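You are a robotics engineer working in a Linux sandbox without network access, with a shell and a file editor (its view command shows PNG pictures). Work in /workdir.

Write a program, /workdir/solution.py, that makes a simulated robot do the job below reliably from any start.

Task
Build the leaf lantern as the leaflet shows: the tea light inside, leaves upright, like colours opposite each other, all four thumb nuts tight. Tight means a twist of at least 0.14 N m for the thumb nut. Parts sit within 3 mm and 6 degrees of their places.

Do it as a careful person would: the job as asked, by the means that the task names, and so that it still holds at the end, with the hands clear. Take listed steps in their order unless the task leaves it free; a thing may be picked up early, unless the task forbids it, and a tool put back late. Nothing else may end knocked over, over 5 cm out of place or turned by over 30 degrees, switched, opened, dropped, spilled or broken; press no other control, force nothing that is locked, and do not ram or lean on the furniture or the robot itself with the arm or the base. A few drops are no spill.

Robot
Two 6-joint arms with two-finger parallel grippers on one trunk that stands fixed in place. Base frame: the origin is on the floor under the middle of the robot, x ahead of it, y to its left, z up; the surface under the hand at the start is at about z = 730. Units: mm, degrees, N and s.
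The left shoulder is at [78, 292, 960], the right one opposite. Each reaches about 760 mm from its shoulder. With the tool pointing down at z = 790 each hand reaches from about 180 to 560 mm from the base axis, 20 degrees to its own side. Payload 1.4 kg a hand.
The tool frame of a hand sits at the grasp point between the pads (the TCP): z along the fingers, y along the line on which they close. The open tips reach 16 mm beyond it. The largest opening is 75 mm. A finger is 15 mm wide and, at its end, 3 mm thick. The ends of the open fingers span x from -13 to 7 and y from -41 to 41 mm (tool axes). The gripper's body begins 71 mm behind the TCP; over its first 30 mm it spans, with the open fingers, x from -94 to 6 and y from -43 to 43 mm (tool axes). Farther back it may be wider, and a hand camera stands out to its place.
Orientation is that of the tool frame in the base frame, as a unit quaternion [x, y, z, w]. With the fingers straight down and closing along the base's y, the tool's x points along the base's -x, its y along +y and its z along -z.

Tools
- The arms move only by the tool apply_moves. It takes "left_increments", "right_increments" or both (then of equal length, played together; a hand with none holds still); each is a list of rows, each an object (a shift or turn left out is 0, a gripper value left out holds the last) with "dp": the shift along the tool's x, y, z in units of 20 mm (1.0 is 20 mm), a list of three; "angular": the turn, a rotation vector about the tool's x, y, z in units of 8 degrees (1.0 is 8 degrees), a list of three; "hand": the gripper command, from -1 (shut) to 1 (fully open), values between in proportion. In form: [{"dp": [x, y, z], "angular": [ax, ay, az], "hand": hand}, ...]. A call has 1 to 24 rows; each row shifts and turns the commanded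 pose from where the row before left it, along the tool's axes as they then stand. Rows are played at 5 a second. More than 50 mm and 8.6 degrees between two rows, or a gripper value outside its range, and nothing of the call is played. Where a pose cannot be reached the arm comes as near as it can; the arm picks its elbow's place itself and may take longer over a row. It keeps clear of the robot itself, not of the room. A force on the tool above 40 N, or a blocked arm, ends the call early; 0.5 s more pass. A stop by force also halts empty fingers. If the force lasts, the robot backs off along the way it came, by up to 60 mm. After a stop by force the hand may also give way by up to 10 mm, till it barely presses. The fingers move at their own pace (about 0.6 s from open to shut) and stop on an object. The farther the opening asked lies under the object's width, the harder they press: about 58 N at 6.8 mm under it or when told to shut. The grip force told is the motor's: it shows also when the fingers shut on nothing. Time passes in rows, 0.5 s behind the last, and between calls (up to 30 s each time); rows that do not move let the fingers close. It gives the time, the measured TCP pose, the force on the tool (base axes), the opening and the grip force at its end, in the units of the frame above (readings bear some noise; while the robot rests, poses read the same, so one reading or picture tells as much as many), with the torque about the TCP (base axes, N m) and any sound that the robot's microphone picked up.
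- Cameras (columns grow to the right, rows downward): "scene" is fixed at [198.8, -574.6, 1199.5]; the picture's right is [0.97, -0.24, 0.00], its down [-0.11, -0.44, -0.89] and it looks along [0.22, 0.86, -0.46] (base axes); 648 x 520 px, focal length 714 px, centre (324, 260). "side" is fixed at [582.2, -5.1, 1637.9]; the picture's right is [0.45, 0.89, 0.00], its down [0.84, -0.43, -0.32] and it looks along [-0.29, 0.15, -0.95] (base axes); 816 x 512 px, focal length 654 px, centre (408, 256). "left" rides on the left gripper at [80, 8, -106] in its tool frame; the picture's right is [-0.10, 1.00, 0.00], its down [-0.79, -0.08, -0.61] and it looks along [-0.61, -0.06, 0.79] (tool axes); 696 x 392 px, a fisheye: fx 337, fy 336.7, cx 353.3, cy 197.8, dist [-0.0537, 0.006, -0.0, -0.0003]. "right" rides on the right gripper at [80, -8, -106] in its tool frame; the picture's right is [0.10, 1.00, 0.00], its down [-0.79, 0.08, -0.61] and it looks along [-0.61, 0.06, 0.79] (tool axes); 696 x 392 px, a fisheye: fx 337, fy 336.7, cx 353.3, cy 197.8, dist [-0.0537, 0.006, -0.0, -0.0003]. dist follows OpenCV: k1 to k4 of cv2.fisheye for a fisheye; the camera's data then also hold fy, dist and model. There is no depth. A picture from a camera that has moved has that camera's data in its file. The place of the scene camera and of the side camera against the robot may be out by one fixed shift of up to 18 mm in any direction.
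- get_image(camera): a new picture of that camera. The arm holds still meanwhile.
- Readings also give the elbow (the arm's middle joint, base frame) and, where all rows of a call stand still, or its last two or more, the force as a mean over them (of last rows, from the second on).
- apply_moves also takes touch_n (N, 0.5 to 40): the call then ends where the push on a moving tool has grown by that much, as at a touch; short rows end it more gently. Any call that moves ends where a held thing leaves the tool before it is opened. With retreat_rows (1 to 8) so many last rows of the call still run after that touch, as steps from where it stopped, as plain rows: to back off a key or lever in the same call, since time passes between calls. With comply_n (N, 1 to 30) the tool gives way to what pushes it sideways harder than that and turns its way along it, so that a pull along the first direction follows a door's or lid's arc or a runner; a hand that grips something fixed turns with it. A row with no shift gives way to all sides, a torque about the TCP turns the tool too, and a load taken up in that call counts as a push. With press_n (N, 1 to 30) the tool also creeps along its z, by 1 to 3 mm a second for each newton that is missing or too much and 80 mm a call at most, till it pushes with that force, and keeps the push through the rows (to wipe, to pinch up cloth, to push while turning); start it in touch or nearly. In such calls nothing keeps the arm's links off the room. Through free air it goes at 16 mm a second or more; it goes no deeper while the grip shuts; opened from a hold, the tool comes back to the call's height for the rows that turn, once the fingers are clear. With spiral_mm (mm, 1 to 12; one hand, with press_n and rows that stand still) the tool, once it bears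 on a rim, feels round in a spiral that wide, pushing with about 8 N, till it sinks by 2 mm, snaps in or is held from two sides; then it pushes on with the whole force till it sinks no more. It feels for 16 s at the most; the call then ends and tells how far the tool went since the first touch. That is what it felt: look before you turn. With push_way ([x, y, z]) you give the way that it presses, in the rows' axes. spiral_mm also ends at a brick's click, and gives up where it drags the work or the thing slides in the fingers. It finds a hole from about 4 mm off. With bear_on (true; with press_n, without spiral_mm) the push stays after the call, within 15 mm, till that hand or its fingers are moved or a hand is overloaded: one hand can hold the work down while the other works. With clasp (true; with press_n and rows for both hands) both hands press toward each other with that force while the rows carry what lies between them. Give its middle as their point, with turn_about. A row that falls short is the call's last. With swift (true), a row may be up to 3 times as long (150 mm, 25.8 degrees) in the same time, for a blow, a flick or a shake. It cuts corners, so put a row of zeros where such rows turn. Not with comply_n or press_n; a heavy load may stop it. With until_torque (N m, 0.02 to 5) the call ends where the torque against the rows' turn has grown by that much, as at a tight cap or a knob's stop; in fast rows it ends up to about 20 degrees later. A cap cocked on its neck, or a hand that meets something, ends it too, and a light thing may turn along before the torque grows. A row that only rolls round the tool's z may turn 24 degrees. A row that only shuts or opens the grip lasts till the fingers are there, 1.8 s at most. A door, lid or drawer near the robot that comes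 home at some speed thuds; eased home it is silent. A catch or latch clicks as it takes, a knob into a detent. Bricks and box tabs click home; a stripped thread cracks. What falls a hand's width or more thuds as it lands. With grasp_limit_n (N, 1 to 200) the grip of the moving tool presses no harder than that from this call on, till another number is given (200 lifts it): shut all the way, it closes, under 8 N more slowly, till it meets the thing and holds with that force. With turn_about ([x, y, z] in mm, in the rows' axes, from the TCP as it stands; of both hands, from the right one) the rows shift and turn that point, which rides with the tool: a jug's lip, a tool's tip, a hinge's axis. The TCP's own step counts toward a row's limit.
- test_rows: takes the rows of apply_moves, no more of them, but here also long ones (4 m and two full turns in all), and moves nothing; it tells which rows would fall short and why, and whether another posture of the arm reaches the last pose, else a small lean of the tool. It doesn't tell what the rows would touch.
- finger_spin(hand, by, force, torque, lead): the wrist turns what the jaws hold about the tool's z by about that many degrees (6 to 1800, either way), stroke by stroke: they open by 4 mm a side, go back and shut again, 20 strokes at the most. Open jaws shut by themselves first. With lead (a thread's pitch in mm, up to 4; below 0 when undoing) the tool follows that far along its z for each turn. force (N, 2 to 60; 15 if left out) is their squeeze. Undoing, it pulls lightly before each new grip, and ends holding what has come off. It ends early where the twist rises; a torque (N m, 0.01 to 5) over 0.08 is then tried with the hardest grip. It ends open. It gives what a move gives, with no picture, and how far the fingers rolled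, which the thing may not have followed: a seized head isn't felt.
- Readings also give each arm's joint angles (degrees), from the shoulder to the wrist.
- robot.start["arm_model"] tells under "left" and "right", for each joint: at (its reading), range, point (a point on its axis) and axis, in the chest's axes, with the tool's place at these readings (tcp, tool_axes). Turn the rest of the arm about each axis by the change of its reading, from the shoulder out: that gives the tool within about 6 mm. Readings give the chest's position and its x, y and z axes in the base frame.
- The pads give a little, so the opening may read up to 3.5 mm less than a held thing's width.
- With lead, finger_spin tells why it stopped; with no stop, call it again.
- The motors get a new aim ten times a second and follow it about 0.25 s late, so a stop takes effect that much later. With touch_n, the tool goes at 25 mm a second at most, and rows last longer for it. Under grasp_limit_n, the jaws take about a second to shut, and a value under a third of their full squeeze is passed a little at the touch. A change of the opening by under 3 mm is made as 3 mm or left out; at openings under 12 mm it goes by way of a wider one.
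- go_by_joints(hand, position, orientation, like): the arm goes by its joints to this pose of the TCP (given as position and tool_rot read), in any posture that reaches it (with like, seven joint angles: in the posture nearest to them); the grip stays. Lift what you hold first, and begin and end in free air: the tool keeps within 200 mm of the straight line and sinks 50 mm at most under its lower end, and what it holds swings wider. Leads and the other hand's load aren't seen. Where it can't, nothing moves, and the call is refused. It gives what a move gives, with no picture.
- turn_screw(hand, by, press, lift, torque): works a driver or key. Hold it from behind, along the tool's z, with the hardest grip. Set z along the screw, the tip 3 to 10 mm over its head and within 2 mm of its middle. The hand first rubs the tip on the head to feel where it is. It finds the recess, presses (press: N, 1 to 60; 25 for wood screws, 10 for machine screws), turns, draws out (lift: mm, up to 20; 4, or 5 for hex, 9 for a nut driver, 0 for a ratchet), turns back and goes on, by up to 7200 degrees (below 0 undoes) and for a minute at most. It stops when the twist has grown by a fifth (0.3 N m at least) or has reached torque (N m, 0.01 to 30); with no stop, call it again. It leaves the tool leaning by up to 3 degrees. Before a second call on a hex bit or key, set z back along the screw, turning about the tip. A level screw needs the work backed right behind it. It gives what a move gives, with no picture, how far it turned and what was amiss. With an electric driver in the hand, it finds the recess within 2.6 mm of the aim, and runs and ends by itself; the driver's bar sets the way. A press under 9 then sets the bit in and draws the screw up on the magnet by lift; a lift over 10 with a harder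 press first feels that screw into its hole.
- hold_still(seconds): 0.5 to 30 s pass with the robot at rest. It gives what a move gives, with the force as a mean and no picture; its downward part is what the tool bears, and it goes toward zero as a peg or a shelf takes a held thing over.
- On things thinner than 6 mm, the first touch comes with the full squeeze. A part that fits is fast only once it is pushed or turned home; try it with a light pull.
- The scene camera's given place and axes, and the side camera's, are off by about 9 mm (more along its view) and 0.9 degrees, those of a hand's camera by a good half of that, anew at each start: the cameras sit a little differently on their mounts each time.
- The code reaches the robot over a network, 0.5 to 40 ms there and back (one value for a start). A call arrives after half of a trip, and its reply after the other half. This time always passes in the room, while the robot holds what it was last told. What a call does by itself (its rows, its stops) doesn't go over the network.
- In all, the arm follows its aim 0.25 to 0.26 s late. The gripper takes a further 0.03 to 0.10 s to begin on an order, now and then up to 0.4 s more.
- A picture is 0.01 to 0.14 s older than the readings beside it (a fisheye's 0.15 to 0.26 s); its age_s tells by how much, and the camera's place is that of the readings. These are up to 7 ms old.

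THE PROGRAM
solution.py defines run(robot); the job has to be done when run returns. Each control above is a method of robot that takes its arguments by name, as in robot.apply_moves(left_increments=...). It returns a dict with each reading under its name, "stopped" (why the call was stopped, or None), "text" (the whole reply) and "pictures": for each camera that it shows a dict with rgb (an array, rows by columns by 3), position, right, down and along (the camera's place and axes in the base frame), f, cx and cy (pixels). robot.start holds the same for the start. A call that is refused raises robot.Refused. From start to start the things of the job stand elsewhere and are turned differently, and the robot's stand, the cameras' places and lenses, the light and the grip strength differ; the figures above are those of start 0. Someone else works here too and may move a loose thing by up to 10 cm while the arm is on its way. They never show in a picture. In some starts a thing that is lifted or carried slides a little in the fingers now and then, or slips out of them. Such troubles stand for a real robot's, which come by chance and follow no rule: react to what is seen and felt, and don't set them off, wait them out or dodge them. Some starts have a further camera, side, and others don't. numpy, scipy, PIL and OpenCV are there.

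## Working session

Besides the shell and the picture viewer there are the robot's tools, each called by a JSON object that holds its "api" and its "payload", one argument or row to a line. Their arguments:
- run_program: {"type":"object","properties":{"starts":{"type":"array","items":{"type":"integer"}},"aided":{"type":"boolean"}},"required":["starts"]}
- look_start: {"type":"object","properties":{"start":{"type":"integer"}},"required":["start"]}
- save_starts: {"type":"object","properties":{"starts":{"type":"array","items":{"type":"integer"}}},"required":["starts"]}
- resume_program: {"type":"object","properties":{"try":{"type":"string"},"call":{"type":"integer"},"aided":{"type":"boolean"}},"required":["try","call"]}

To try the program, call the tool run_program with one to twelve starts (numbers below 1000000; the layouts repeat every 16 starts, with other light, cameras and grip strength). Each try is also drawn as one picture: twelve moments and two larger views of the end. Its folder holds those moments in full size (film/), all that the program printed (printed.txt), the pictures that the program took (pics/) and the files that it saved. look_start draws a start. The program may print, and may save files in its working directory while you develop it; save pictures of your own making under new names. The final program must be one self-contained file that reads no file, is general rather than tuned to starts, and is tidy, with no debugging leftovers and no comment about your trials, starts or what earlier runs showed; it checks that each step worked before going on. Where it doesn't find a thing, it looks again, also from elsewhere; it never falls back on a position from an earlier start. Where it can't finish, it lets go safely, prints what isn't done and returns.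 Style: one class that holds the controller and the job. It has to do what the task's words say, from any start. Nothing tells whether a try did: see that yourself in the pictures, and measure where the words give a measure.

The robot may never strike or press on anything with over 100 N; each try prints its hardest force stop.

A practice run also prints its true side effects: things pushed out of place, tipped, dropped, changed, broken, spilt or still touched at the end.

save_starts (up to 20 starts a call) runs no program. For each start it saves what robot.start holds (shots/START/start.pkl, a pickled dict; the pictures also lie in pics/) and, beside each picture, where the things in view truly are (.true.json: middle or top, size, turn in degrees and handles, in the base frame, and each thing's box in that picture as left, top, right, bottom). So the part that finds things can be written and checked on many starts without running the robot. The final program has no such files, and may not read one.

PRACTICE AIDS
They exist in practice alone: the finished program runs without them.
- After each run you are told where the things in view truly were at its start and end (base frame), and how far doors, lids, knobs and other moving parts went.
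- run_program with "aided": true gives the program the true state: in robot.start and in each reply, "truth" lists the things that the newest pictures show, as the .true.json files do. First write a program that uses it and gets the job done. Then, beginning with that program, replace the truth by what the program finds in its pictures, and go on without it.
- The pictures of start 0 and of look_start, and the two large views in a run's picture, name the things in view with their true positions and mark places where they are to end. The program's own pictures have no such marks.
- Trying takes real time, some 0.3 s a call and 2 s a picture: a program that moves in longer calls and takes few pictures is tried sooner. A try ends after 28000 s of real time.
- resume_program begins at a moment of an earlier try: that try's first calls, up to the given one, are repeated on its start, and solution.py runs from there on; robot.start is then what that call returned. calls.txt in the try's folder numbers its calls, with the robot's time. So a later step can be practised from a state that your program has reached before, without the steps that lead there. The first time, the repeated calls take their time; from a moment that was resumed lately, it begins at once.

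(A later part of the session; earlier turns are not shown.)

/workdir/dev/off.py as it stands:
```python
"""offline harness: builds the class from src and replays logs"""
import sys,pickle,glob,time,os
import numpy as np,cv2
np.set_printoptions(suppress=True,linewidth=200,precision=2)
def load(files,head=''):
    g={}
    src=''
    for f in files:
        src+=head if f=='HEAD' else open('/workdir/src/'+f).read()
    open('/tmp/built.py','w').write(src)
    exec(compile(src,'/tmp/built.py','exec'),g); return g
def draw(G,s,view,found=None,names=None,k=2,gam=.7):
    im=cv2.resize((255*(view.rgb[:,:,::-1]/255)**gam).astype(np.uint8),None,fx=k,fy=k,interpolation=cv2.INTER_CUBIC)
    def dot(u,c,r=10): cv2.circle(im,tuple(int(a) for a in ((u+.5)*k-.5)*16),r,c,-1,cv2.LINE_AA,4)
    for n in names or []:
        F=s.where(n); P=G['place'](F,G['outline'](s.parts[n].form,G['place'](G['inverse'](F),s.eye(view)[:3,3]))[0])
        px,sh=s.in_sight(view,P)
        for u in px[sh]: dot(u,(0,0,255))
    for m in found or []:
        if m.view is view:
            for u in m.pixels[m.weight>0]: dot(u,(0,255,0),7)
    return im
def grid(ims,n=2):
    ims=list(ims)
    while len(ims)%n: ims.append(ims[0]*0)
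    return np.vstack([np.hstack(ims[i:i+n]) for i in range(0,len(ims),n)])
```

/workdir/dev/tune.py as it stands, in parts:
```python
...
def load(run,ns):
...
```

```bash
cd /workdir; head -c 1500 runs/039_start522/calls.txt; echo; ls runs/039_start522/film; ls runs/039_start522/pics | tail -5; ls runs/039_start522/pics | wc -l; cat src/b1_kit.py
```

```text
1 1.6 s apply_moves
2 2.7 s apply_moves
3 4.6 s apply_moves
4 4.6 s get_image
5 6.6 s apply_moves
6 6.6 s get_image
7 7.9 s apply_moves
8 7.9 s get_image
9 9.5 s apply_moves
10 9.5 s get_image
11 12.4 s apply_moves
12 12.4 s get_image
13 14.5 s apply_moves
14 14.5 s get_image
15 16.4 s apply_moves
16 16.4 s get_image
17 30.1 s apply_moves
18 32.0 s apply_moves
19 32.0 s get_image
20 34.0 s apply_moves
21 34.0 s get_image
22 35.3 s apply_moves
23 35.3 s get_image
24 36.9 s apply_moves
25 36.9 s get_image
26 39.8 s apply_moves
27 39.8 s get_image
28 41.8 s apply_moves
29 41.8 s get_image
30 43.7 s apply_moves
31 43.7 s get_image
32 54.9 s apply_moves
33 89.4 s apply_moves
34 93.0 s apply_moves
35 93.0 s get_image
36 93.0 s get_image
37 94.1 s apply_moves
38 94.1 s get_image
39 95.1 s apply_moves
40 95.1 s get_image
41 96.3 s apply_moves
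42 96.3 s get_image
43 97.3 s apply_moves
44 98.2 s apply_moves
45 99.7 s apply_moves
46 99.7 s get_image
47 101.3 s apply_moves
48 101.3 s get_image
49 107.5 s apply_moves
50 110.4 s apply_moves
51 115.0 s apply_moves
52 115.0 s get_image
53 115.1 s get_image
54 117.5 s apply_moves
55 118.4 s apply_moves
56 119.3 s apply_moves
57 120.2 s apply_moves
58 120.2 s get_image
59 120.3 s get_image
60 121.3 s apply_moves
61 122.2 s apply_moves
62 122.2 s get_image
63 122.3 s get_image
64 123.7 s apply_moves
65 123.7 s get_image
66 123.8 s get_image
67 125.1 s apply_moves
68 126.3 s apply_moves
69 126.3 s get_image
70 126.3 s get_image
71 133.5 s apply_
00_0s.png
01_95s.png
02_141s.png
03_229s.png
04_368s.png
05_506s.png
06_771s.png
07_1004s.png
08_1234s.png
09_1521s.png
10_1776s.png
11_2073s.png
986_left.png
992_left.json
992_left.png
998_left.json
998_left.png
1056


# ---------------------------------------------------------------------------- the kit
# Each part has its origin in the middle of its foot. The board's is in the middle of its top.

BOARD_TOP = 739.0                           # about; in the robot's frame
BOARD, TABLE = np.array([175.0, 360.0]), -9.0  # half the board's size, and the height of the table under it
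MAT = np.array([55.0, 0.0, 1.0])            # middle of the mat's top on the board
BASE_TOP, SEAT, ROD_TIP = 15.0, 11.0, 126.0  # heights on the base: its top, its hollows, the rods' tips
CORNERS = rectangle(50, 50)                 # the rods
POST_HEIGHT, PANE_HEIGHT, NUT_HEIGHT, DOME_PLUG = 100.0, 98.0, 14.1, 10.0
ROOF_PLATE, ROOF_HEIGHT, COLLAR = 5.7, 21.8, 26.0
ROOF_SEAT = SEAT + POST_HEIGHT
NUT_DOWN = ROOF_SEAT + ROOF_PLATE
NUT_LEAD_IN, NUT_GRIP, PITCH = 3.4, 4.0, 1.0  # how far a nut slips on unturned, how high the fingertips hold it, its thread
CROSSWISE = 63                              # tilt of the fingers on a post beyond which it cannot be stood on the board
CELL = 1.5                                  # grid on which things are searched for
PAD = np.array([0.0, 0.0, 7.0])             # middle of the pads in the tool frame


def board_shape():
    return shape(rim(rectangle(95, 95, *MAT[:2]), MAT[2], step=4) + rim(rectangle(*BOARD), 0, step=12))


def room_shape():
    """The racks, and the leaflet that leans back behind the board."""
    pieces = lump(rectangle(18, 108, -50, 232.5), 0, 12)
    for y in (-265, -205):
        pieces += lump(rectangle(83, 6, 62.5, y), 0, 21)
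    for step in range(12):
        pieces += lump(rectangle(80, 360, 280 + 13 * step), TABLE, 25 * step + 15)
    return shape(pieces)


def base_shape():
    pieces = block(rectangle(66, 66), 0, BASE_TOP)
    for x, y in CORNERS:
        pieces += barrel(3, BASE_TOP, ROD_TIP - 10, x, y, step=4) + barrel(3, ROD_TIP - 10, ROD_TIP - 1, x, y, step=1.5)
    return shape(pieces, dark=True)


def post_shape():
    quarter = np.array([[-10, -10], [-2.2, -10], [-2.2, -6], [2.2, -6], [2.2, -10]])
    section = np.vstack([quarter @ turn(Z * angle)[:2, :2].T for angle in (0, 90, 180, 270)])
    square = rectangle(10, 10)
    return shape(rim(section, POST_HEIGHT, 1, 2) + rim(section, 0, -1, 2) + uprights(square, 0, POST_HEIGHT)
                 + lump(square, 0, POST_HEIGHT), dark=True)


def pane_shape():
    """A dark frame round a light window."""
    pieces, window = block(rectangle(43, 1.5), 0, PANE_HEIGHT), np.insert(rectangle(35.5, 41.2), 1, 0, 1)
    for side, k in product((-1, 1), range(4)):
        start, end = window[[k - 1, k]] + [0, 1.5 * side, PANE_HEIGHT / 2]
        pieces += edge(start, end, side * Y, -side * Y - 0.001 * unit(window[k - 1] + window[k]))
    return shape(pieces, dark=True, gloss=0.3)


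def roof_shape():
    pieces = block(rectangle(66, 66), 0, ROOF_PLATE) + barrel(COLLAR, ROOF_PLATE, ROOF_HEIGHT)
    pieces += ring(19.9, ROOF_HEIGHT, outward=-1) + ring(COLLAR, ROOF_HEIGHT)
    return shape(pieces, dark=True)


def nut_shape():
    bore = ring(3.3, NUT_HEIGHT, outward=-1, step=1) + ring(3.3, 0, -1, -1, step=1)
    return shape(drum(10.8, 4, NUT_HEIGHT, 1.5) + bore + ring(6.8, 0, -1, step=2.5) + barrel(6.8, 0, 4))


def light_shape():
    return shape(drum(18.3, 0, 16) + lump(3.5 * circle(6)[:, :2], 16, 33))


def dome_shape():
    cap = np.vstack([radius * circle(16) + height * Z for radius, height in ((29, DOME_PLUG + 1), (23, 17), (8, 22))])
    return shape(ring(29, DOME_PLUG + 1) + ring(5.5, 36.9, step=1) + barrel(6.9, 22, 36, step=1.5) + solid(cap)
                 + lump(18 * circle(12)[:, :2], 0, DOME_PLUG))


def platform_shape():
    """The front of the robot, in its own frame."""
    pieces = lump(rectangle(155, 410), BOARD_TOP, 863)
    for side in (-1, 1):
        pieces += lump(65 * circle(12)[:, :2] + [60, 300 * side], 868, 1030)
    return shape(pieces)


def gripper_shape(opening):
    """The outlines of the fingers as the hand's own camera sees them, and the bulk of the hand."""
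    pieces = []
    for side in (-1, 1):
        def at(x, y, z):
            return np.array([x, side * (opening / 2 + y), z])
        tip, knuckle, root = at(7, 2.89, 16), at(7.1, 7.65, -11.7), at(7.05, 21.95, -46.1)
        pieces += edge(tip, knuckle, X, side * Y, 1.5) + edge(knuckle, root, X, side * Y, 1.5)
        pieces += edge(at(-19, 0.15, -1), at(-48, 2.05, -33), -side * Y, -X + Z, 1.5)
        pieces += edge(at(7, 1.3, 16), at(7, 2.5, 16), X, Z)
        joint = [knuckle, at(7, 0, -11.7), at(-29, 1, -11.7), at(-29, 6, -11.7)]
        pieces += solid([tip, at(7, 0, 16), at(-8, 0, 16), at(-8, 3, 16), *joint])
        pieces += solid([*joint, *(at(x, y, -51) for x in (-70, 7) for y in (3, 24))])
        pieces += solid([at(x, y, z) for x in (-94, 7) for y in (3, 25) for z in (-50, -71)])
    pieces += lump(rectangle(50, 44, -44), -101, -68) + lump(36 * circle(8)[:, :2] + [-44, 0], -260, -101)
    pieces += lump(rectangle(38, 12, 30), -132, -108)
    return shape(pieces, dark=True)


def skin(form, spacing=6.0):
    """Points that cover the solids of a shape."""
    points = []
    for body in form.solids:
        for a, b, c in body.points[ConvexHull(body.points).simplices]:
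            count = int(max(length(b - a), length(c - a), length(c - b)) / spacing) + 1
            shares = np.array([(i, j) for i in range(count + 1) for j in range(count + 1 - i)]) / count
            points.append(a + shares @ [b - a, c - a])
    points = np.vstack(points)
    return points[np.unique((points / (0.6 * spacing)).round(), axis=0, return_index=True)[1]]


@lru_cache(maxsize=None)
def gripper_skin(opening):
    return skin(shape([("solid", body) for body in gripper_shape(opening).solids] + lump(rectangle(17, 24, 82), -126, -90)))


def grip(height, tilt, yaw=0.0, roll=0.0):
    """Tool pose in a part's frame with the middle of the pads at that height."""
    return pointing(height * Z, yaw, tilt, roll) @ pose(-PAD)


def grip_above(height, tilt, yaw=0.0):
    """The same, with the lowest corner of the fingers at that height."""
    return grip(height + 9 * np.cos(np.radians(tilt)) + 7.5 * abs(np.sin(np.radians(tilt))), tilt, yaw)


def squared(tool):
    """The grip that this one turns into once the part is free to lie flat against the pads."""
    pads = tool @ pose(PAD)
    return pose(pads[:3, 3], turn(np.degrees(np.cross(pads[:3, 1], unit(pads[:3, 1] * [1, 1, 0])))) @ pads[:3, :3]) @ pose(-PAD)


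def centred(tool, square):
    """A grip as it was seen, with the part's axis put midway between the pads and, if it is square, a face flat on them."""
    pads = tool @ pose(PAD)
    across = unit(pads[:3, 1] * [1, 1, 0]).round(0 if square else 9)
    rotation = turn(np.degrees(np.cross(pads[:3, 1], across))) @ pads[:3, :3]
    return pose(pads[:3, 3] - (pads[:3, 3] @ across) * across, rotation) @ pose(-PAD)


def stance(top, height, symmetry):
    """The level outline that a part shows at that height when it stands upright."""
    edges = shape(top).edges
    yaws = list(np.arange(0, symmetry, 2.5)) or [0.0]
    return SimpleNamespace(edges=edges, height=height, radius=length(edges[:, :2]).max(), yaws=yaws)


def kind(form, title, material, jaws, rise, lift, symmetry, grips, upright_stance, leans=(), waists=(), paint=None):
    """What the robot needs to know about a kind of part.

    jaws: what they read on it, how wide they open to go round it, and how wide to leave it.
    rise, lift: from how far above they come down to it, and how far up it is free of where it stood.
    symmetry: the turn after which it looks the same.
    grips: pairs of a cost and a tool pose in its frame.
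    leans, waists: the angles at which it rests when it has fallen, and the heights on it at which it is then taken.
    paint: points on its material."""
    points = skin(form)
    middle = (points.min(0) + points.max(0)) / 2
    if paint is None:
        paint = points[np.linspace(0, len(points) - 1, 50).astype(int)]
        paint = paint - 1.5 * unit(paint - middle)
    return SimpleNamespace(form=form, skin=points, middle=middle, small=length(points - middle).max() < 40,
                           title=title, material=material, paint=paint, width=jaws[0], opening=jaws[1], release=jaws[2],
                           rise=rise, lift=lift, grips=grips, stance=upright_stance, leans=(0, *leans), waists=waists,
                           turns=[upright([0, 0, 0], yaw) for yaw in range(0, 360, symmetry)])


def fouls(kind, tool):
    """Whether the fingers would meet the part before they have closed on it with this grip."""
    points = place(tool, gripper_skin(round(kind.width) + 3))
    return any(((points @ body.planes[:, :3].T + body.planes[:, 3]).max(1) < 0).any() for body in kind.form.solids)


def leaning(kind, tool):
    """How a part, held with this grip, is set on the board.

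    A small one leans as far as the hand needs to stay clear of the board; a long one that is held crosswise is laid down."""
    tilt = np.degrees(np.arctan2(-tool[2, 0], -tool[2, 2]))
    angle = tilt - np.clip(tilt, -30, 44) if kind.small else 90 * np.sign(tilt) * (abs(tilt) > CROSSWISE)
    lean = pose(rotation=turn(angle * tool[:3, 1])) @ pose(-kind.middle * Z)
    lowest = min(place(lean, kind.skin)[:, 2].min(), place(lean @ tool, gripper_skin(kind.release))[:, 2].min() - 1.5)
    return shifted(lean, -lowest * Z)


def seat(frame, entry=0.0, hover=25.0, parent="base", sweep=0, free=False):
    """A place for a part. It comes down from hover mm above, is guided from entry mm above, and is then turned by sweep degrees.

    On a free place it may stand turned any way."""
    return SimpleNamespace(frame=frame, entry=entry, hover=hover, parent=parent, sweep=sweep, free=free)


TILTS = (0, 10, 20, 30, 40, -15, -30)
PLATE = rim(rectangle(66, 66), 0, step=CELL)
COLLAR_GRIPS = [(abs(t - 20) / 5, grip_above(ROOF_PLATE + 2.5, t, yaw)) for t in TILTS[:5] for yaw in range(0, 360, 15)]
KINDS = {
    "base": kind(base_shape(), "base", "black", (5, 24, 22), 55, 0, 360,
                 [(abs(t - 20) / 5, pose([*corner, 0]) @ grip(90, t, np.degrees(np.arctan2(*-corner[::-1])) + yaw))
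                  for t in TILTS[:5] for corner in CORNERS for yaw in range(-75, 76, 25)], stance(PLATE, BASE_TOP, 90)),
    "lantern": kind(base_shape(), "lantern", "black", (50.5, 70, 66), 35, 8, 360,
                    [(cost, pose(ROOF_SEAT * Z) @ tool) for cost, tool in COLLAR_GRIPS], stance(PLATE, ROOF_SEAT + ROOF_PLATE, 90)),
    "light": kind(light_shape(), "tea light", "white", (35.5, 52, 41), 45, 45, 15,
                  [(abs(t - 10) / 5, grip_above(5, t)) for t in (*TILTS, 25, 35)], stance(ring(18.3, 0, step=1), 16, 0),
                  (90, 132), (8,), np.vstack([radius * circle(12) + 15 * Z for radius in (8, 12, 16)])),
    "post": kind(post_shape(), "post", "black", (19.3, 35, 30), 48, 45, 90,
                 [(abs(t - 20) / 5 + (h - 70) / 5, grip(h, t)) for t in range(0, 51, 5) for h in (70, 84)],
                 stance(rim(rectangle(10, 10), 0, step=1), POST_HEIGHT, 90), (90,), (76, 50, 90)),
    "pane": kind(pane_shape(), "pane", "black", (2.1, 22, 14), 32, 36, 180,
                 [(abs(t - 15) / 5, grip(86, t)) for t in range(0, 51, 5)]
                 + [(t / 5 + 4 + 0.8 * abs(roll), pointing((PANE_HEIGHT - 3) * Z, 0, t, roll) @ pose(-13 * Z))
                    for t in (0, 10, 20) for roll in range(-21, 22, 2) if abs(roll) > 2],
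                 None, (90,), paint=shape(rim(rectangle(40, 46, 0, 49), 0, step=7)).edges[:, [0, 2, 1]]),
    "roof": kind(roof_shape(), "roof", "black", (50.5, 70, 64), 45, 45, 90,
                 [entry for k, entry in enumerate(COLLAR_GRIPS) if k % 24 < 6], stance(PLATE, ROOF_PLATE, 90), (180,)),
    "nut": kind(nut_shape(), "thumb nut", "brass", (20, 35, 32), 45, 45, 15,
                [(abs(t - 10) / 4, grip_above(NUT_GRIP, t)) for t in TILTS],
                stance(ring(10.8, 0, step=1), NUT_HEIGHT, 0), (90, 180), (9,)),
    "dome": kind(dome_shape(), "dome", "brass", (12.3, 28, 24), 45, 45, 15, [(abs(t - 15) / 5, grip_above(24, t)) for t in TILTS],
                 stance(ring(29, 0, step=1), DOME_PLUG + 1, 0), (45, 130), (31, 36)),
}
POSTS, PANES, NUTS = ([f"{name}{k}" for k in range(4)] for name in ("post", "pane", "nut"))
LIGHT_SEAT = seat(pose(12 * Z), 3, 120)
POST_SEATS = [seat(pose([*CORNERS[k], SEAT]), ROD_TIP - SEAT, 125) for k in (1, 2, 0, 3)]
PANE_SEATS = [seat(upright([x, y, SEAT], 90 * (y == 0)), POST_HEIGHT, 110) for x, y in ((50, 0), (0, 50), (0, -50), (-50, 0))]
NUT_SEATS = [seat(pose([*CORNERS[k], ROD_TIP - NUT_LEAD_IN]), NUT_LEAD_IN, 18, sweep=60) for k in (1, 3, 2, 0)]
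PIN_SPOTS = [turn(Z * yaw) @ [53, along, NUT_DOWN] for yaw in (0, 90, 180, 270) for along in (-20, 0, 20)]
RACK_SLOTS = [seat(upright([-5 + 45 * k, -235, 0], 90), 21, 32, None) for k in range(4)]
ROOF_PLACE = seat(pose(ROOF_SEAT * Z), ROD_TIP - ROOF_SEAT, 25)
DOME_SEAT = seat(pose((ROOF_SEAT + ROOF_HEIGHT - DOME_PLUG) * Z), DOME_PLUG, 22)
```

```bash
cd /workdir; cat src/h_handle.py
```

```text
    # ------------------------------------------------------------------------ taking and putting

    def stand_by(self, hand, work):
        """Sets the hand to watch the lantern, if there is a place for it clear of the other one's work."""
        goal, self.arms[hand].watching = self.lookout(hand, work), False
        if goal is not None:
            self.travel(hand, goal, 75)
            self.arms[hand].watching = True

    def watch(self, hand, name, reaches=(6, 3, 2), give=1.0, doubt=0.0):
        """A look at the part and at the lantern. Returns whether the part is seen where it is thought to be.

        A held part of which less than the share doubt fits is also sought where it may have slid to."""
        part, base = self.parts[name], self.parts["base"]
        near = length((self.where(name) - self.where("base"))[:2, 3]) < 120
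        views = [self.snap(other) for other in ([hand, OTHER[hand]] if near and self.arms[OTHER[hand]].watching else [hand])]
        names = list(dict.fromkeys([name, *self.family("base")]))
        before = part.local
        self.study(views, names, reaches, {name: give * np.array(part.slack)})
        share, marks = self.agreement("base")
        if share < 0.6 and marks > 60 and not base.parent:
            guesses = [nudged(base.local, [*shift, 0, 0, yaw]) for yaw in (0, -6, 6) for shift in [(0, 0, 0), *(7 * circle(4))]]
            found = self.candidates([self.freeze(copy(view)) for view in views], base.kind.stance, base.local[:3, 3], 120, 120)
            yaw = yaw_of(base.local)
            guesses += [upright([*frame[:2, 3], base.local[2, 3]], yaw + wrap(yaw_of(frame) - yaw, 90)) for _, frame in found[:4]]
            self.regain(views, "base", guesses)
            self.study(views, names)
        if not part.parent and name in PANES and self.agreement(name)[0] < 0.85:
            self.regain(views, name, swayed(before if part.rest is None else part.rest, 1, 3, 5), 0.04)
            self.study(views, names)
        elif not part.parent and name != "base" and self.agreement(name)[0] < 0.6:
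            if self.regain(views, name, [shifted(before, shift) for shift in [0, *(3 * circle(6)), *(7 * circle(8))]]):
                part.rest = None
            self.study(views, names)
        elif part.slack is ON_ROD and self.agreement(name)[0] < 0.6:
            self.regain(views, name, [shifted(before, shift) for shift in 1.2 * circle(5)])
            self.study(views, names)
        if part.parent in HANDS and self.agreement(name)[0] < doubt and (len(views) > 1 or name not in PANES):
            down = inverse(self.where(hand))[:3, :3] @ -Z
            guesses = [pose(PAD + drop * down, turn(angle * Y)) @ pose(-PAD) @ part.local
                       for drop in (0, -4, 4, 8, 13) for angle in (0, -7, 7, -15, 15)]
            self.regain(views, name, guesses, 0.04, 0.78 if part.form.dark else 0.6)
            self.study(views, names)
        return self.agreement(name)[0] > 0.45

    def steer(self, hand, goal, within=0.7):
        """Short moves until the readings put the hand at the goal. Returns whether any was needed."""
        for count in range(4):
            error = twist_between(goal, self.where(hand))
            if length(error[:3] * np.sqrt(1 - 0.9 * goal[2, :3] ** 2)) < within and length(error[3:]) < 1.2 * within:
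                break
            self.correct(hand, goal, 0.8 if length(error) < 4 else 1.0)
            lead = length((self.arms[hand].aim - self.reading(hand))[:2, 3])
            if self.reply[hand + "_force"][2] > 8 or lead > (25 if self.arms[hand].load == "base" else 14):
                self.bar(hand, goal, "is held up by something")
        return count > 0

    def approach(self, hand, goal, opening, name):
        """Travels to a pose over the part. Where other things stand close by, it ends higher and comes down by sight."""
        ignored = [name] if self.parts[name].kind.small or lean_of(self.where(name)) < 30 else []
        top = shifted(goal, self.clear_height(hand, goal, opening, *ignored) * Z)
        self.travel(hand, top, opening)
        if top[2, 3] > goal[2, 3]:
            self.watch(hand, "base", (10, 6, 3, 2))
            self.steer(hand, top, 2.5)
            self.correct(hand, goal, pace=15)

    def close_on(self, hand, name, squeeze=FULL_SQUEEZE):
        kind = self.parts[name].kind
        self.arms[hand].release = kind.release
        self.set_opening(hand, 0, grasp_limit_n=squeeze)
        if not -min(3, 0.6 * kind.width) < self.width(hand) - kind.width < (4.5 if squeeze == FULL_SQUEEZE else 7):
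            self.lose(name, "was not between the fingers")

    def reach_for(self, hand, name, grip):
        """Brings the open fingers round the part by sight; round a fallen one also by touch, and from under what overhangs."""
        kind, lean = self.parts[name].kind, lean_of(self.where(name))
        rise, care = kind.rise * (Z if lean < 115 else -(self.where(name) @ grip)[:3, 2]), {"touch_n": 16} if lean > 30 else {}
        self.make_room(hand, [self.where(name) @ grip])
        self.approach(hand, shifted(self.where(name) @ grip, rise), kind.opening, name)
        for share, give, reaches in ((1, 3, (12, 6, 3, 2)), (0.45, 1, (6, 3, 2))):
            if share < 1:
                self.correct(hand, shifted(self.where(name) @ grip, share * rise), **care)
            if not self.watch(hand, name, reaches, give):
                if self.agreement(name)[1] < 8:
                    self.bar(hand, self.where(name) @ grip, f"does not see the {kind.title}")
                self.lose(name, "is not where it was")
        self.correct(hand, self.where(name) @ grip, pace=12, **care)
        self.watch(hand, name)
        self.steer(hand, self.where(name) @ grip, 1.0)

    def pick(self, hand, name, grip):
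        """Grips the part where it is seen, and lifts it.

        A pane that only a slanted hand reaches would jam in its slot: it is pinched lightly and kept upright until it is out."""
        part, arm = self.parts[name], self.arms[hand]
        if arm.load == name:
            return
        self.reach_for(hand, name, grip)
        self.handled = name
        part.haunts.append(lying(part.parent, part.local, part.slack, part.rest))
        askew, frame = name in PANES and abs(grip[2, 1]) > 0.03, self.where(name)
        taken = inverse(frame) @ self.where(hand)
        self.close_on(hand, name, PINCH if askew else FULL_SQUEEZE)
        part.rest = None
        if not askew:
            self.watch(hand, name)
            taken = inverse(self.where(name)) @ self.where(hand)
        part.parent, part.local = hand, inverse(centred(taken, name in POSTS + PANES))
        part.slack, arm.load, arm.held_width = IN_GRIP, name, min(self.width(hand), part.kind.width)
        if askew:
            for height in (0, 0, 6, 12, 18, 26, part.kind.lift):
                self.correct(hand, upright(frame[:3, 3] + height * Z, yaw_of(frame)) @ taken)
            self.set_opening(hand, 0, grasp_limit_n=FULL_SQUEEZE)
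        else:
            self.run_rows(hand, [shifted(arm.aim, part.kind.lift * Z)], pace=15, rest=2)
        self.watch(hand, name, give=2, doubt=0.6)

    def offset(self, name, seat):
        """How far the part is from the seat, along the axes of what bears that."""
        return (self.where(name) - self.seat_pose(seat))[:3, 3] @ self.where(seat.parent)[:3, :3]

    def over(self, name, seat, shift):
        """Pose of the hand that has its part so far from the seat."""
        return self.where(seat.parent) @ shifted(seat.frame, shift) @ inverse(self.parts[name].local)

    def line_up(self, hand, name, seat, shift, within=0.7):
        """Brings the held part there by sight."""
        for attempt in range(4):
            if not self.steer(hand, self.over(name, seat, shift), within) and attempt:
                break
            self.watch(hand, name, doubt=0.8)

    def insert(self, hand, name, seat):
        """Lowers the held part into its seat. Returns the seat, turned as the part now sits in it."""
        part = self.parts[name]
        strain, spin = self.best_turn(hand, name, inverse(part.local), seat, self.skylines(name), part.kind.release)
        if strain == np.inf:
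            raise self.Trouble(f"the {part.kind.title} cannot be put there as it is held")
        seat = copy(seat)
        seat.frame = seat.frame @ spin
        part.haunts += [seated(seat)] if seat.entry else []
        top = seat.hover + self.clear_height(hand, self.over(name, seat, seat.hover * Z), self.width(hand))
        work = [self.over(name, seat, height * Z) for height in (0, seat.hover, top)]
        self.make_room(hand, work)
        self.travel(hand, work[2])
        if seat.parent and not self.arms[OTHER[hand]].watching:
            self.stand_by(OTHER[hand], work)
            self.travel(hand, work[2])
        self.watch(hand, name, (10, 6, 3, 2), 2, 0.95)
        self.steer(hand, self.over(name, seat, top * Z), 4)
        for trial in [(0, 0, 0), (0, 0, 0), *(0.8 * circle(5))]:
            self.line_up(hand, name, seat, trial + (seat.entry + 3) * Z, 0.7 if seat.entry else 2)
            push = self.offset(name, seat)[2] - max(seat.entry - 6, -2)
            self.run_rows(hand, [shifted(self.arms[hand].aim, -push * Z)], pace=3)
            self.watch(hand, name)
            offset = self.offset(name, seat)
            if offset[2] < max(seat.entry - 3, 1.7) and (length(offset[:2]) < 1.8 or not seat.sweep):
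                break
            self.go(hand, self.over(name, seat, (seat.entry + 5) * Z))
        else:
            self.bar(hand, work[0], f"does not get the {part.kind.title} in")
        for height in (80, 45, 18, 6, -2, -2):
            if height < min(seat.entry - 8, self.offset(name, seat)[2] - 3.5):
                self.correct(hand, self.over(name, seat, height * Z), pace=8 if height > 0 else 3, touch_n=16)
                self.watch(hand, name)
                if self.offset(name, seat)[2] > height + 8:
                    break
        if self.offset(name, seat)[2] > (1.8 if seat.parent else 3.5) or seat.entry and length(self.offset(name, seat)[:2]) > 5:
            self.bar(hand, work[0], f"does not get the {part.kind.title} right down")
        return seat

    def let_go(self, hand, name, seat):
        """Opens the fingers, draws the hand out, and sees where the part has stayed."""
        part, self.arms[hand].load = self.parts[name], None
        self.attach(name, seat.parent)
        if seat.entry:
            part.slack, part.rest = SEATED, seat.frame
        elif lean_of(part.local) < 30:
            part.slack = TIPPED if name == "base" else FLAT
            part.local = upright([*part.local[:2, 3], 0 if seat.free else seat.frame[2, 3]], yaw_of(part.local))
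        self.set_opening(hand, part.kind.release)
        self.back_off(hand)
        if lean_of(part.local) >= 30 or not self.watch(hand, name, (8, 4, 2)):
            self.lose(name, "has not stayed as it was put")

    def back_off(self, hand):
        height = self.clear_height(hand, self.where(hand), self.width(hand))
        if height:
            self.go(hand, shifted(self.where(hand), height * Z), pace=20)

    def take_fallen(self, name):
        part, plan = self.parts[name], self.plan_righting(name)
        if not plan.hand:
            self.handled = None
            self.make_way(name)
            self.lose(name, "lies where no hand can take it")
        part.local, part.rest, part.slack = plan.frame, plan.frame, PROPPED / 2
        self.pick(plan.hand, name, plan.grip)
        self.back_off(plan.hand)

    def set_aside(self, name, onward=None):
        """Stands a part on a free spot, from where it is easily taken."""
        plan, spot = self.plan_aside(name, onward)
        if not plan and not self.parts[name].parent:
            self.take_fallen(name)
            plan, spot = self.plan_aside(name, onward)
        if not plan:
            raise self.Trouble(f"there is no place to put the {self.parts[name].kind.title} down")
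        self.pick(plan.hand, name, plan.grip)
        self.let_go(plan.hand, name, self.insert(plan.hand, name, spot))

    def fetch(self, names, seat):
        """Takes whichever of these parts goes best to the seat; by way of a free spot where no grip suits both ends."""
        for _ in range(3):
            best = SimpleNamespace(cost=np.inf, hand=None)
            names = [self.handled] if self.handled in names else names
            for name in names:
                best = min(best, self.plan(name, seat, best.cost), key=lambda plan: plan.cost)
            if best.hand:
                work = [shifted(best.goal, share * seat.hover * Z) for share in (0, 0.5, 1)]
                work += [shifted(self.where(best.name) @ best.grip, height * Z) for height in (0, 60)]
                self.stand_by(OTHER[best.hand], work)
                self.pick(best.hand, best.name, best.grip)
                return best.hand, best.name
            self.set_aside(min(names, key=lambda name: self.ease(name, self.where(name), self.skylines(name))), seat)
        raise self.Trouble(f"no hand can take the {self.parts[names[0]].kind.title} to its place")

    def drag_base(self, site):
        """Slides the bare base toward the site by the rod that lags most, until the base has swung too far round behind it."""
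        base, target = self.parts["base"], seat(site, hover=30, parent=None)
        way = unit((site - base.local)[:3, 3] * [1, 1, 0])
        costs = np.array([cost - way @ (place(site, tool[:3, 3]) / 3 - place(base.local, tool[:3, 3]) / 4.5)
                          for cost, tool in base.kind.grips])
        lags = [(cost, tool) for cost, (_, tool) in zip(costs - costs.min(), base.kind.grips)]
        plan = self.plan("base", target, grips=lags)
        if not plan.hand:
            raise self.Trouble("no hand can move the base")
        self.make_room(plan.hand, [plan.goal])
        self.reach_for(plan.hand, "base", plan.grip)
        self.close_on(plan.hand, "base")
        base.slack, goal, swung = TIPPED, self.where(plan.hand), abs(yaw_of(base.local) - yaw_of(site))
        for _ in range(30):
            step = (site - base.local)[:3, 3] * [1, 1, 0]
            if length(step) < 4 or abs(yaw_of(base.local) - yaw_of(site)) > max(9, swung + 3):
                break
            goal, before = shifted(goal, step * min(1, 14 / length(step))), self.where(plan.hand)
            self.correct(plan.hand, goal, pace=8)
            base.local = shifted(base.local, (self.where(plan.hand) - before)[:3, 3] * [1, 1, 0])
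            self.watch(plan.hand, "base", (14, 8, 4, 2), 4)
        self.let_go(plan.hand, "base", target)

    def carry_lantern(self, site):
        """Carries the closed lantern by its collar, just clear of the board, to the site."""
        base, target = self.parts["base"], seat(site, hover=30, parent=None)
        plan = self.plan("base", target)
        if not plan.hand:
            raise self.Trouble("no hand can move the lantern")
        self.make_room(plan.hand, [plan.goal])
        self.pick(plan.hand, "base", plan.grip)
        start = upright([*self.where("base")[:2, 3], 0], yaw_of(self.where("base")))
        count = int(length(twist_between(start, site)) / 40) + 1
        for step in range(count):
            frame = shifted(between(start, site, (step + 1) / count), base.kind.lift * Z)
            self.correct(plan.hand, frame @ inverse(base.local), pace=8, swing=3)
            self.watch(plan.hand, "base")
        self.line_up(plan.hand, "base", target, 4 * Z, 0.9)
        self.put_lantern_down(plan.hand)
        self.stand_by(OTHER[plan.hand], [plan.goal, self.where(plan.hand)])
        self.watch(plan.hand, "base")

    def make_way(self, name):
        """Carries the lantern away from a part that lies too close beside it, if enough nuts hold it together."""
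        nuts = [nut for nut in NUTS if nut in self.family("base")]
        if len(nuts) > 1 and self.site_clear_of(name) is not None:
            for nut in nuts:
                self.run_down(nut)
            site = self.site_clear_of(name)
            if site is not None:
                self.carry_lantern(site)

    def put_lantern_down(self, hand):
        self.run_rows(hand, [shifted(self.arms[hand].aim, -(self.where("base")[2, 3] + 4) * Z)], pace=3)
        self.let_go(hand, "base", seat(pose(MAT), parent=None))
```

```bash
cd /workdir; ls shots | head -30; ls shots/0 shots/0/pics 2>/dev/null; python3 -c "
import json
d=json.load(open('shots/0/pics/000_scene.true.json'))
print(json.dumps(d)[:5000])
"
```

```text
0
1
10
11
12
13
14
15
2
3
4
5
6
7
8
9
shots/0:
pics
start.pkl

shots/0/pics:
000_left.json
000_left.png
000_left.true.json
000_right.json
000_right.png
000_right.true.json
000_scene.json
000_scene.png
000_scene.true.json
000_side.json
000_side.png
000_side.true.json
{"time_s": 0.0, "things": [{"name": "battery tea light", "centre": [293.0, -74.0, 755.0], "size": [37.0, 37.0, 33.0], "yaw": 100.0, "tilt": 0, "foot_top_z": [739.0, 772.0], "box": [266, 412, 307, 454]}, {"name": "grooved post", "centre": [300.0, 437.0, 789.0], "size": [20.0, 20.0, 100.0], "yaw": -90.0, "tilt": 0, "foot_top_z": [739.0, 839.0], "box": [211, 158, 227, 218]}, {"name": "lantern pane", "centre": [343.0, -113.0, 788.0], "size": [86.0, 3.0, 98.0], "yaw": -90.0, "tilt": 2, "foot_top_z": [739.0, 837.0], "box": [335, 341, 369, 494]}, {"name": "grooved post", "centre": [300.0, 382.0, 789.0], "size": [20.0, 20.0, 100.0], "yaw": -90.0, "tilt": 0, "foot_top_z": [739.0, 839.0], "box": [216, 170, 228, 232]}, {"name": "lantern pane", "centre": [433.0, -113.0, 788.0], "size": [86.0, 3.0, 98.0],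 "yaw": -90.0, "tilt": 2, "foot_top_z": [739.0, 837.0], "box": [428, 327, 474, 474]}, {"name": "grooved post", "centre": [300.0, 327.0, 789.0], "size": [20.0, 20.0, 100.0], "yaw": -90.0, "tilt": 0, "foot_top_z": [739.0, 839.0], "box": [220, 184, 230, 248]}, {"name": "lantern pane", "centre": [478.0, -113.0, 788.0], "size": [86.0, 3.0, 98.0], "yaw": -90.0, "tilt": 2, "foot_top_z": [739.0, 837.0], "box": [472, 320, 525, 464]}, {"name": "grooved post", "centre": [300.0, 272.0, 789.0], "size": [20.0, 20.0, 100.0], "yaw": -90.0, "tilt": 0, "foot_top_z": [739.0, 839.0], "box": [226, 199, 247, 266]}, {"name": "lantern pane", "centre": [388.0, -113.0, 788.0], "size": [86.0, 3.0, 98.0], "yaw": -90.0, "tilt": 2, "foot_top_z": [739.0, 837.0], "box": [383, 334, 422, 484]}, {"name": "lantern roof", "centre": [422.0, 301.0, 750.0], "size": [132.0, 132.0, 21.0], "yaw": 138.0, "tilt": 0, "foot_top_z": [739.0, 761.0], "box": [259, 222, 383, 278]}, {"name": "lantern dome", "centre": [190.0, 109.0, 757.0], "size": [58.0, 58.0, 37.0], "yaw": 77.0, "tilt": 0, "foot_top_z": [739.0, 776.0], "box": [134, 318, 188, 358]}, {"name": "thumb nut", "centre": [251.0, 66.0, 746.0], "size": [22.0, 22.0, 14.0], "yaw": -65.0, "tilt": 0, "foot_top_z": [739.0, 753.0], "box": [211, 346, 232, 366]}, {"name": "thumb nut", "centre": [290.0, 24.0, 746.0], "size": [22.0, 22.0, 14.0], "yaw": 5.0, "tilt": 0, "foot_top_z": [739.0, 753.0], "box": [254, 362, 275, 383]}, {"name": "thumb nut", "centre": [288.0, 148.0, 746.0], "size": [22.0, 22.0, 14.0], "yaw": 158.0, "tilt": 0, "foot_top_z": [739.0, 753.0], "box": [235, 304, 254, 322]}, {"name": "thumb nut", "centre": [293.0, 106.0, 746.0], "size": [22.0, 22.0, 14.0], "yaw": -101.0, "tilt": 0, "foot_top_z": [739.0, 753.0], "box": [244, 321, 264, 340]}, {"name": "lantern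 work board", "centre": [350.0, 122.0, 745.0], "size": [720.0, 350.0, 31.0], "yaw": -90.0, "tilt": 0, "foot_top_z": [730.0, 761.0], "box": [140, 197, 610, 520]}]}
```

View /workdir/start0/pics/000_side.png

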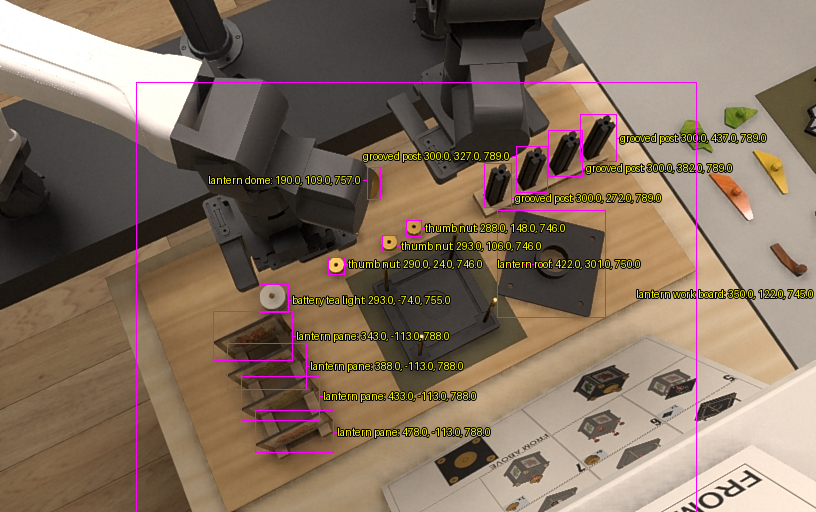

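```bash
cd /workdir; for d in runs/038_*; do echo $d; grep -n -i "base" $d/printed.txt | head -3 | cut -c1-220; done; cat dev/x8.py | head -80
```

```text
runs/038_start400
runs/038_start401
runs/038_start403
runs/038_start404
runs/038_start405
runs/038_start406
runs/038_start408
runs/038_start409
runs/038_start410
runs/038_start411
runs/038_start412
runs/038_start414

@guarded
def run(s):
    s.work()
```

```bash
cd /workdir; python3 - <<'E'
from PIL import Image
import glob
ds=sorted(glob.glob('runs/039_*'))
ims=[Image.open(d+'/film.png') for d in ds]
print([im.size for im in ims][:2])
E
ls runs/039_start512/film
```

```text
[(1280, 1000), (1280, 1000)]
00_0s.png
01_54s.png
02_139s.png
03_201s.png
04_318s.png
05_443s.png
06_675s.png
07_923s.png
08_1140s.png
09_1337s.png
10_1643s.png
11_1844s.png
```

```bash
cd /workdir; head -20 runs/038_start400/printed.txt | cut -c1-260; ls dev; cat src/f_survey.py
```

```text
survey 32; light 32; clear 56; bring 84; light 139; *drop [!154 the post slipped out of the fingers] @post3 86,266,15 L85 post3 244; post0 284; post1 326; post2 374; pane0 414; pane1 455; pane2 503; pane3 546; roof 576; nut0 613; nut2 639; nut3 665; nut1 701; 
stand 1548; 4514 s real, 189 cpu
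aik.py
arm.pkl
ba0.py
ba1.py
ba2.py
bp.py
crop.py
devmix.py
dry.py
e40.py
e41.py
e42.py
e43.py
e44.py
e45.py
ed.py
edge0.py
fd.py
feas.py
fing.py
fing2.py
ik_part.py
ins.py
l2.sh
ld.py
lg.sh
lib0.py
mat.py
meas.py
mk.sh
mont.py
nl.sh
of.sh
off.py
p1.py
p2.py
q1.py
q2.py
q3.py
q4.py
q5.py
q6.py
q7.py
q8.py
q9.py
reach.py
reach2.py
rp.py
show1.py
sr.py
sv.py
t1.py
t10.py
t11.py
t12.py
t13.py
t14.py
t15.py
t16.py
t17.py
t18.py
t19.py
t2.py
t3.py
t4.py
t5.py
t6.py
t7.py
t8.py
t9.py
tune.py
vis0.py
x1.py
x10.py
x11.py
x12.py
x13.py
x14.py
x15.py
x2.py
x3.py
x4.py
x5.py
x6.py
x7.py
x8.py
x9.py
xlib.py

    # ------------------------------------------------------------------------ getting to know the place

    def calibrate_camera(self, hand, views):
        """Finds how the camera sits on the hand from the fingers, the only thing that stays dark in all views."""
        view = self.develop(hand, dict(views[0].lens, rgb=np.max([view.rgb for view in views], 0)))
        self.arms[hand].mount = inverse(self.reading(hand)) @ camera_pose(views[-1].lens)
        parts, self.parts = self.parts, {}
        self.add(hand, shape([]), np.eye(4))
        self.add("fingers", shape([("edge", parts[hand].form.edges)], dark=True), np.eye(4), hand)
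        fingers, best = self.parts["fingers"], (0.0, None)
        for shift in product((0, -7, 7), repeat=3):
            fingers.local = pose(shift)
            self.fit([view], {"fingers": (np.eye(4), np.diag(np.square([3.5] * 3 + [0.35] * 3)))}, ["fingers"], (25, 16, 8, 4, 2))
            if fingers.support > best[0] + 0.01:
                best = (fingers.support, fingers.local)
        self.parts = parts
        if best[0] > 0.8:
            self.arms[hand].mount = inverse(best[1]) @ self.arms[hand].mount
        return best[0] > 0.8

    def lay_out(self, board):
        """Makes this pose of the board the origin of the job's frame."""
        for arm in self.arms.values():
            arm.stand = inverse(board) @ arm.stand
        self.note(self.reply)
        self.add("board", board_shape(), np.eye(4))
        self.add("room", room_shape(), np.eye(4))
        self.add("platform", platform_shape(), inverse(board))
        self.add("base", base_shape(), pose(MAT), slack=FLAT)
        for k in range(4):
            self.add(f"post{k}", post_shape(), pose([-50, 150 + 55 * k, 0]), slack=[0.5, 0.5, 0.05, 0.2, 0.2, 1.5])
            self.add(f"pane{k}", pane_shape(), RACK_SLOTS[k].frame, slack=[1.5, 0.7, 0.05, 3, 0.05, 0.7])
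            for part in (self.parts[f"post{k}"], self.parts[f"pane{k}"]):
                part.rest = part.local
                part.haunts = [lying(None, frame, part.slack, part.rest) for frame in swayed(part.rest, 3)]
        for name in ("roof", "dome", "light", *NUTS):
            self.add(name, KINDS[name.rstrip("0123")].form, np.eye(4))
            self.missing[name] = self.parts.pop(name)

    def lock_on(self, view):
        """Fits a view whose pose is still rough. Returns whether the board fits."""
        hand, landmarks = view.hand, ["board", "base", *(f"post{k}" for k in range(4))]
        prior = self.expected(hand)
        best = (0.0, prior[0])
        for start in (prior[0], inverse(self.spot_board(view)[1]) @ prior[0]):
            for reaches in ((24, 16, 10, 6), ()):
                self.parts[hand].local = start
                if reaches:
                    self.fit([view], {hand: prior}, ["board"], reaches)
                self.fit([view], {hand: prior}, landmarks, (12, 8, 5, 3, 2))
                agreement = sum(self.parts[name].support * self.parts[name].marks for name in landmarks)
                if agreement > best[0] and self.parts["board"].support > 0.7:
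                    best = (agreement, self.parts[hand].local)
        self.parts[hand].local = best[1]
        if best[0] > 60:
            self.fit([view], {hand: prior}, landmarks, (2,))
            self.learn(hand, *prior)
        return best[0] > 60

    def get_bearings(self, hand, shots):
        """Finds where the arm stands against the board from pairs of a reply and a view. Returns the views that fit."""
        self.note(shots[-1][0])
        if not self.calibrate_camera(hand, [view for _, view in shots]):
            return []
        views = []
        if "board" not in self.parts:
            spotted = []
            for reply, view in shots:
                self.note(reply)
                spotted.append(self.spot_board(view))
            self.lay_out(max(spotted, key=lambda entry: entry[0])[1])
        for last in (False, True):
            self.arms[hand].spread = np.diag(ARM_DOUBT ** 2) / (9 if last else 1)
            for reply, view in shots:
                self.note(reply)
                if self.lock_on(view) and last:
                    views.append(self.freeze(copy(view)))
                    self.parts["platform"].local = self.arms[hand].stand
        return views

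    def survey(self):
        """Calibrates both hands, and finds the board and all that lies on it."""
        shots = {hand: [] for hand in HANDS}
        for hand in HANDS:
            self.run_rows(hand, [mirrored(hand, *REST)], 75)
        for vantages in (VANTAGES[:7], VANTAGES[7:]):
            views = {}
            for hand in HANDS:
                for vantage in vantages:
                    self.run_rows(hand, [mirrored(hand, *vantage)])
                    shots[hand].append((self.reply, self.snap(hand)))
                views[hand] = self.get_bearings(hand, shots[hand])
                self.run_rows(hand, [mirrored(hand, *REST)])
            if min(map(len, views.values())) >= 4:
                views = views["left"] + views["right"]
                if all([self.locate(name, views, False) for name in list(self.missing)]) or len(shots["left"]) == len(VANTAGES):
                    self.study(views, ["base", *POSTS, *PANES], (10, 6, 3, 2))
                    self.red = set(sorted(PANES, key=lambda name: self.redness(name, views))[2:])
                    return
        raise self.Trouble("the cameras on the hands do not find the work board")
```

View /workdir/runs/039_start522/film.png

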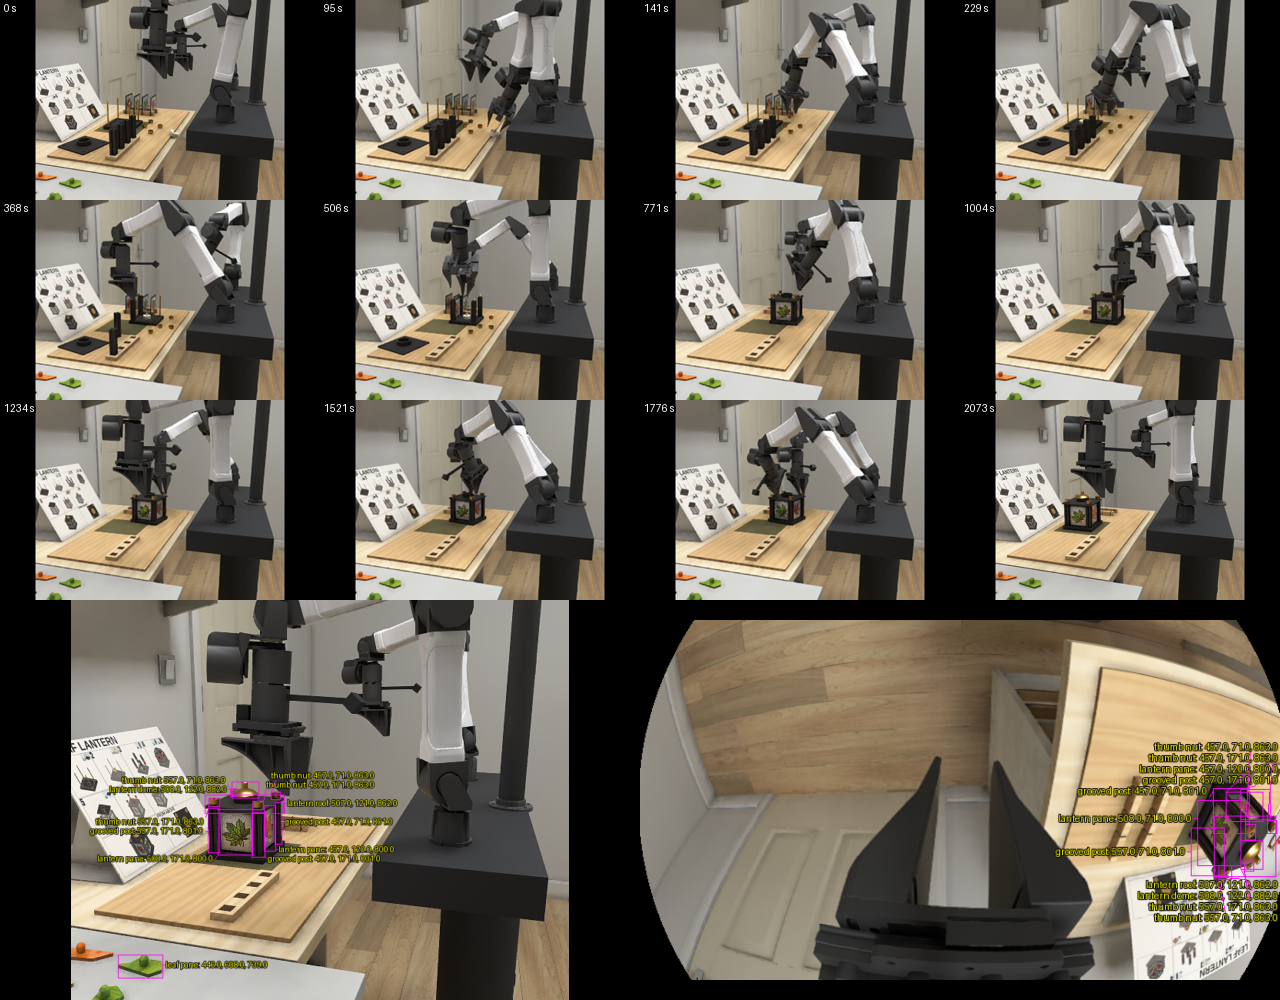

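```bash
cd /workdir/dev; echo "--- rp"; cat rp.py | head -60; echo "--- sv"; cat sv.py | head -60; echo '--- mat'; head -40 mat.py
```

```text
--- rp
"""replay looks: rp.py RUN OUT n[,zoom[,name]] ..."""
from off import *
import types
def build():
    src=''.join(open(f).read() for f in sorted(glob.glob('/workdir/src/[a-y]*.py')))+open('/workdir/dev/devmix.py').read()
    open('/tmp/built.py','w').write(src); g={'__name__':'off'}; exec(compile(src,'/tmp/built.py','exec'),g); return g
G=build(); globals().update({k:v for k,v in G.items() if k[0]!='_' and k not in('log',)})
def rundir(run): return f'/workdir/runs/{run}' if os.path.isdir(f'/workdir/runs/{run}') else sorted(glob.glob(f'/workdir/runs/{run}*'))[-1]
def entries(run):
    f=open(rundir(run)+'/states.pkl','rb')
    while True:
        try: yield pickle.load(f)
        except (EOFError,pickle.UnpicklingError): return
def picfile(run,n):
    R=rundir(run); calls=[int(l.split()[0]) for l in open(R+'/calls.txt') if 'get_image' in l]
    pics=sorted([f for f in glob.glob(R+'/pics/*.png') if not os.path.basename(f).startswith('000_')],key=lambda f:int(os.path.basename(f).split('_')[0]))
    return dict(zip(calls[::-1],pics[::-1]))[n]
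def revive(run,d):
    s=Dev.__new__(Dev); s.restore(d['state']); views=[]
    for h,n,lens,*x in d.get('views',[]):
        v=s.develop(h,dict(lens,rgb=cv2.imread(picfile(run,n))[:,:,::-1])); v.n=n; views.append(v)
        if not h: v.eye=x[0]; v.inside=np.unpackbits(x[1])[:v.inside.size].reshape(v.inside.shape)>0
    return s,views
def crop(s,v,found,names,k,centre=None,size=(700,440),gam=.6):
    im=draw(G,s,v,found,names,k,gam)
    if centre is None: return im
    u=(project(v.lens,place(inverse(s.eye(v)),centre))+.5)*k
    return cv2.getRectSubPix(im,size,(float(u[0]),float(u[1])))
if __name__=='__main__':
    run=sys.argv[1]; ims=[]; E={}
    for d in entries(run):
        for v in d.get('views',[]):
            if v[0]: E[v[1]]=d
    for a in sys.argv[3:]:
        a=a.split(','); n=min(k for k in E if k>=int(a[0])); d=E[n]; s,views=revive(run,d)
        f=s.study(views,d['names'],d['reaches'],d['slack']); v=[v for v in views if v.n==n][0]
        k=float(a[1]) if len(a)>1 else 1
        c=place(s.where(a[2]),[0,0,float(a[3]) if len(a)>3 else 10]) if len(a)>2 else None
        im=crop(s,v,f if k>1.5 else None,[] if len(a)>4 else ['board']+d['names'],k,c)
        if c is None: im=cv2.resize(im,(700,440)) if k==1 else im
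        cv2.putText(im,str(n),(5,25),0,.8,(0,0,255),2); ims.append(im)
    cv2.imwrite(sys.argv[2],grid(ims,2 if ims[0].shape[1]<800 else 1))
--- sv
from rp import *
import re
for run in sys.argv[1:]:
  for R in sorted(glob.glob(f'/workdir/runs/{run}*')):
    run=os.path.basename(R)
    if not os.path.exists(R+'/states.pkl'): continue
    for d in entries(run):
        if d['tag']=='study' and len(d['views'])>6: break
    else: continue
    s,views=revive(run,d); old={}
    for n in ('roof','dome','light',*NUTS):
        if n in s.parts: old[n]=s.where(n); s.missing[n]=s.parts.pop(n)
    o=[]
    for n in list(s.missing):
        ok=s.locate(n,views,False)
        if ok:
            p=s.parts[n]; sh=[s.materials(v)[p.kind.material] for v in views]; si=[s.in_sight(v,place(s.where(n),p.kind.paint),n) for v in views]
            c=np.concatenate([im[tuple(px[k].round().astype(int).T[::-1])] for im,(px,k) in zip(sh,si)])
            s.fit(views,{n:(p.local,np.eye(6)*1e-4)},[n],(2,))
            o.append('%s d%.1f s%.2f c%.2f'%(n,min(length((s.where(n)-f)[:3,3]) for f in old.values()),p.support,c.mean()))
        else: o.append(n+' MISSING')
    print(run,*o,sep='|',flush=True)
--- mat
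from rp import *
ims=[]
for run,ns in (('021_start38',[248,252]),('021_start14',[96,99]),('021_start12',[210]),('021_start4',[12])):
    R=rundir(run); calls=[int(l.split()[0]) for l in open(R+'/calls.txt') if 'get_image' in l]
    for n in ns:
        n=min(c for c in calls if c>=n); rgb=cv2.imread(picfile(run,n))[:,:,::-1].astype(np.float32)
        rgb=cv2.GaussianBlur(rgb,(0,0),0.8)
        k=LanternBuilder.materials(SimpleNamespace(rgb=rgb,seen=np.ones(rgb.shape[:2],bool)))
        o=rgb[:,:,::-1]*0.45+40
        for name,c in (('black',(255,0,0)),('brass',(0,0,255)),('white',(255,255,255)),('mat',(0,160,0))): o[k[name]>0]=0.5*o[k[name]>0]+0.5*np.array(c)
        ims.append(o.astype(np.uint8))
cv2.imwrite('../v/a.png',grid(ims,2))
```

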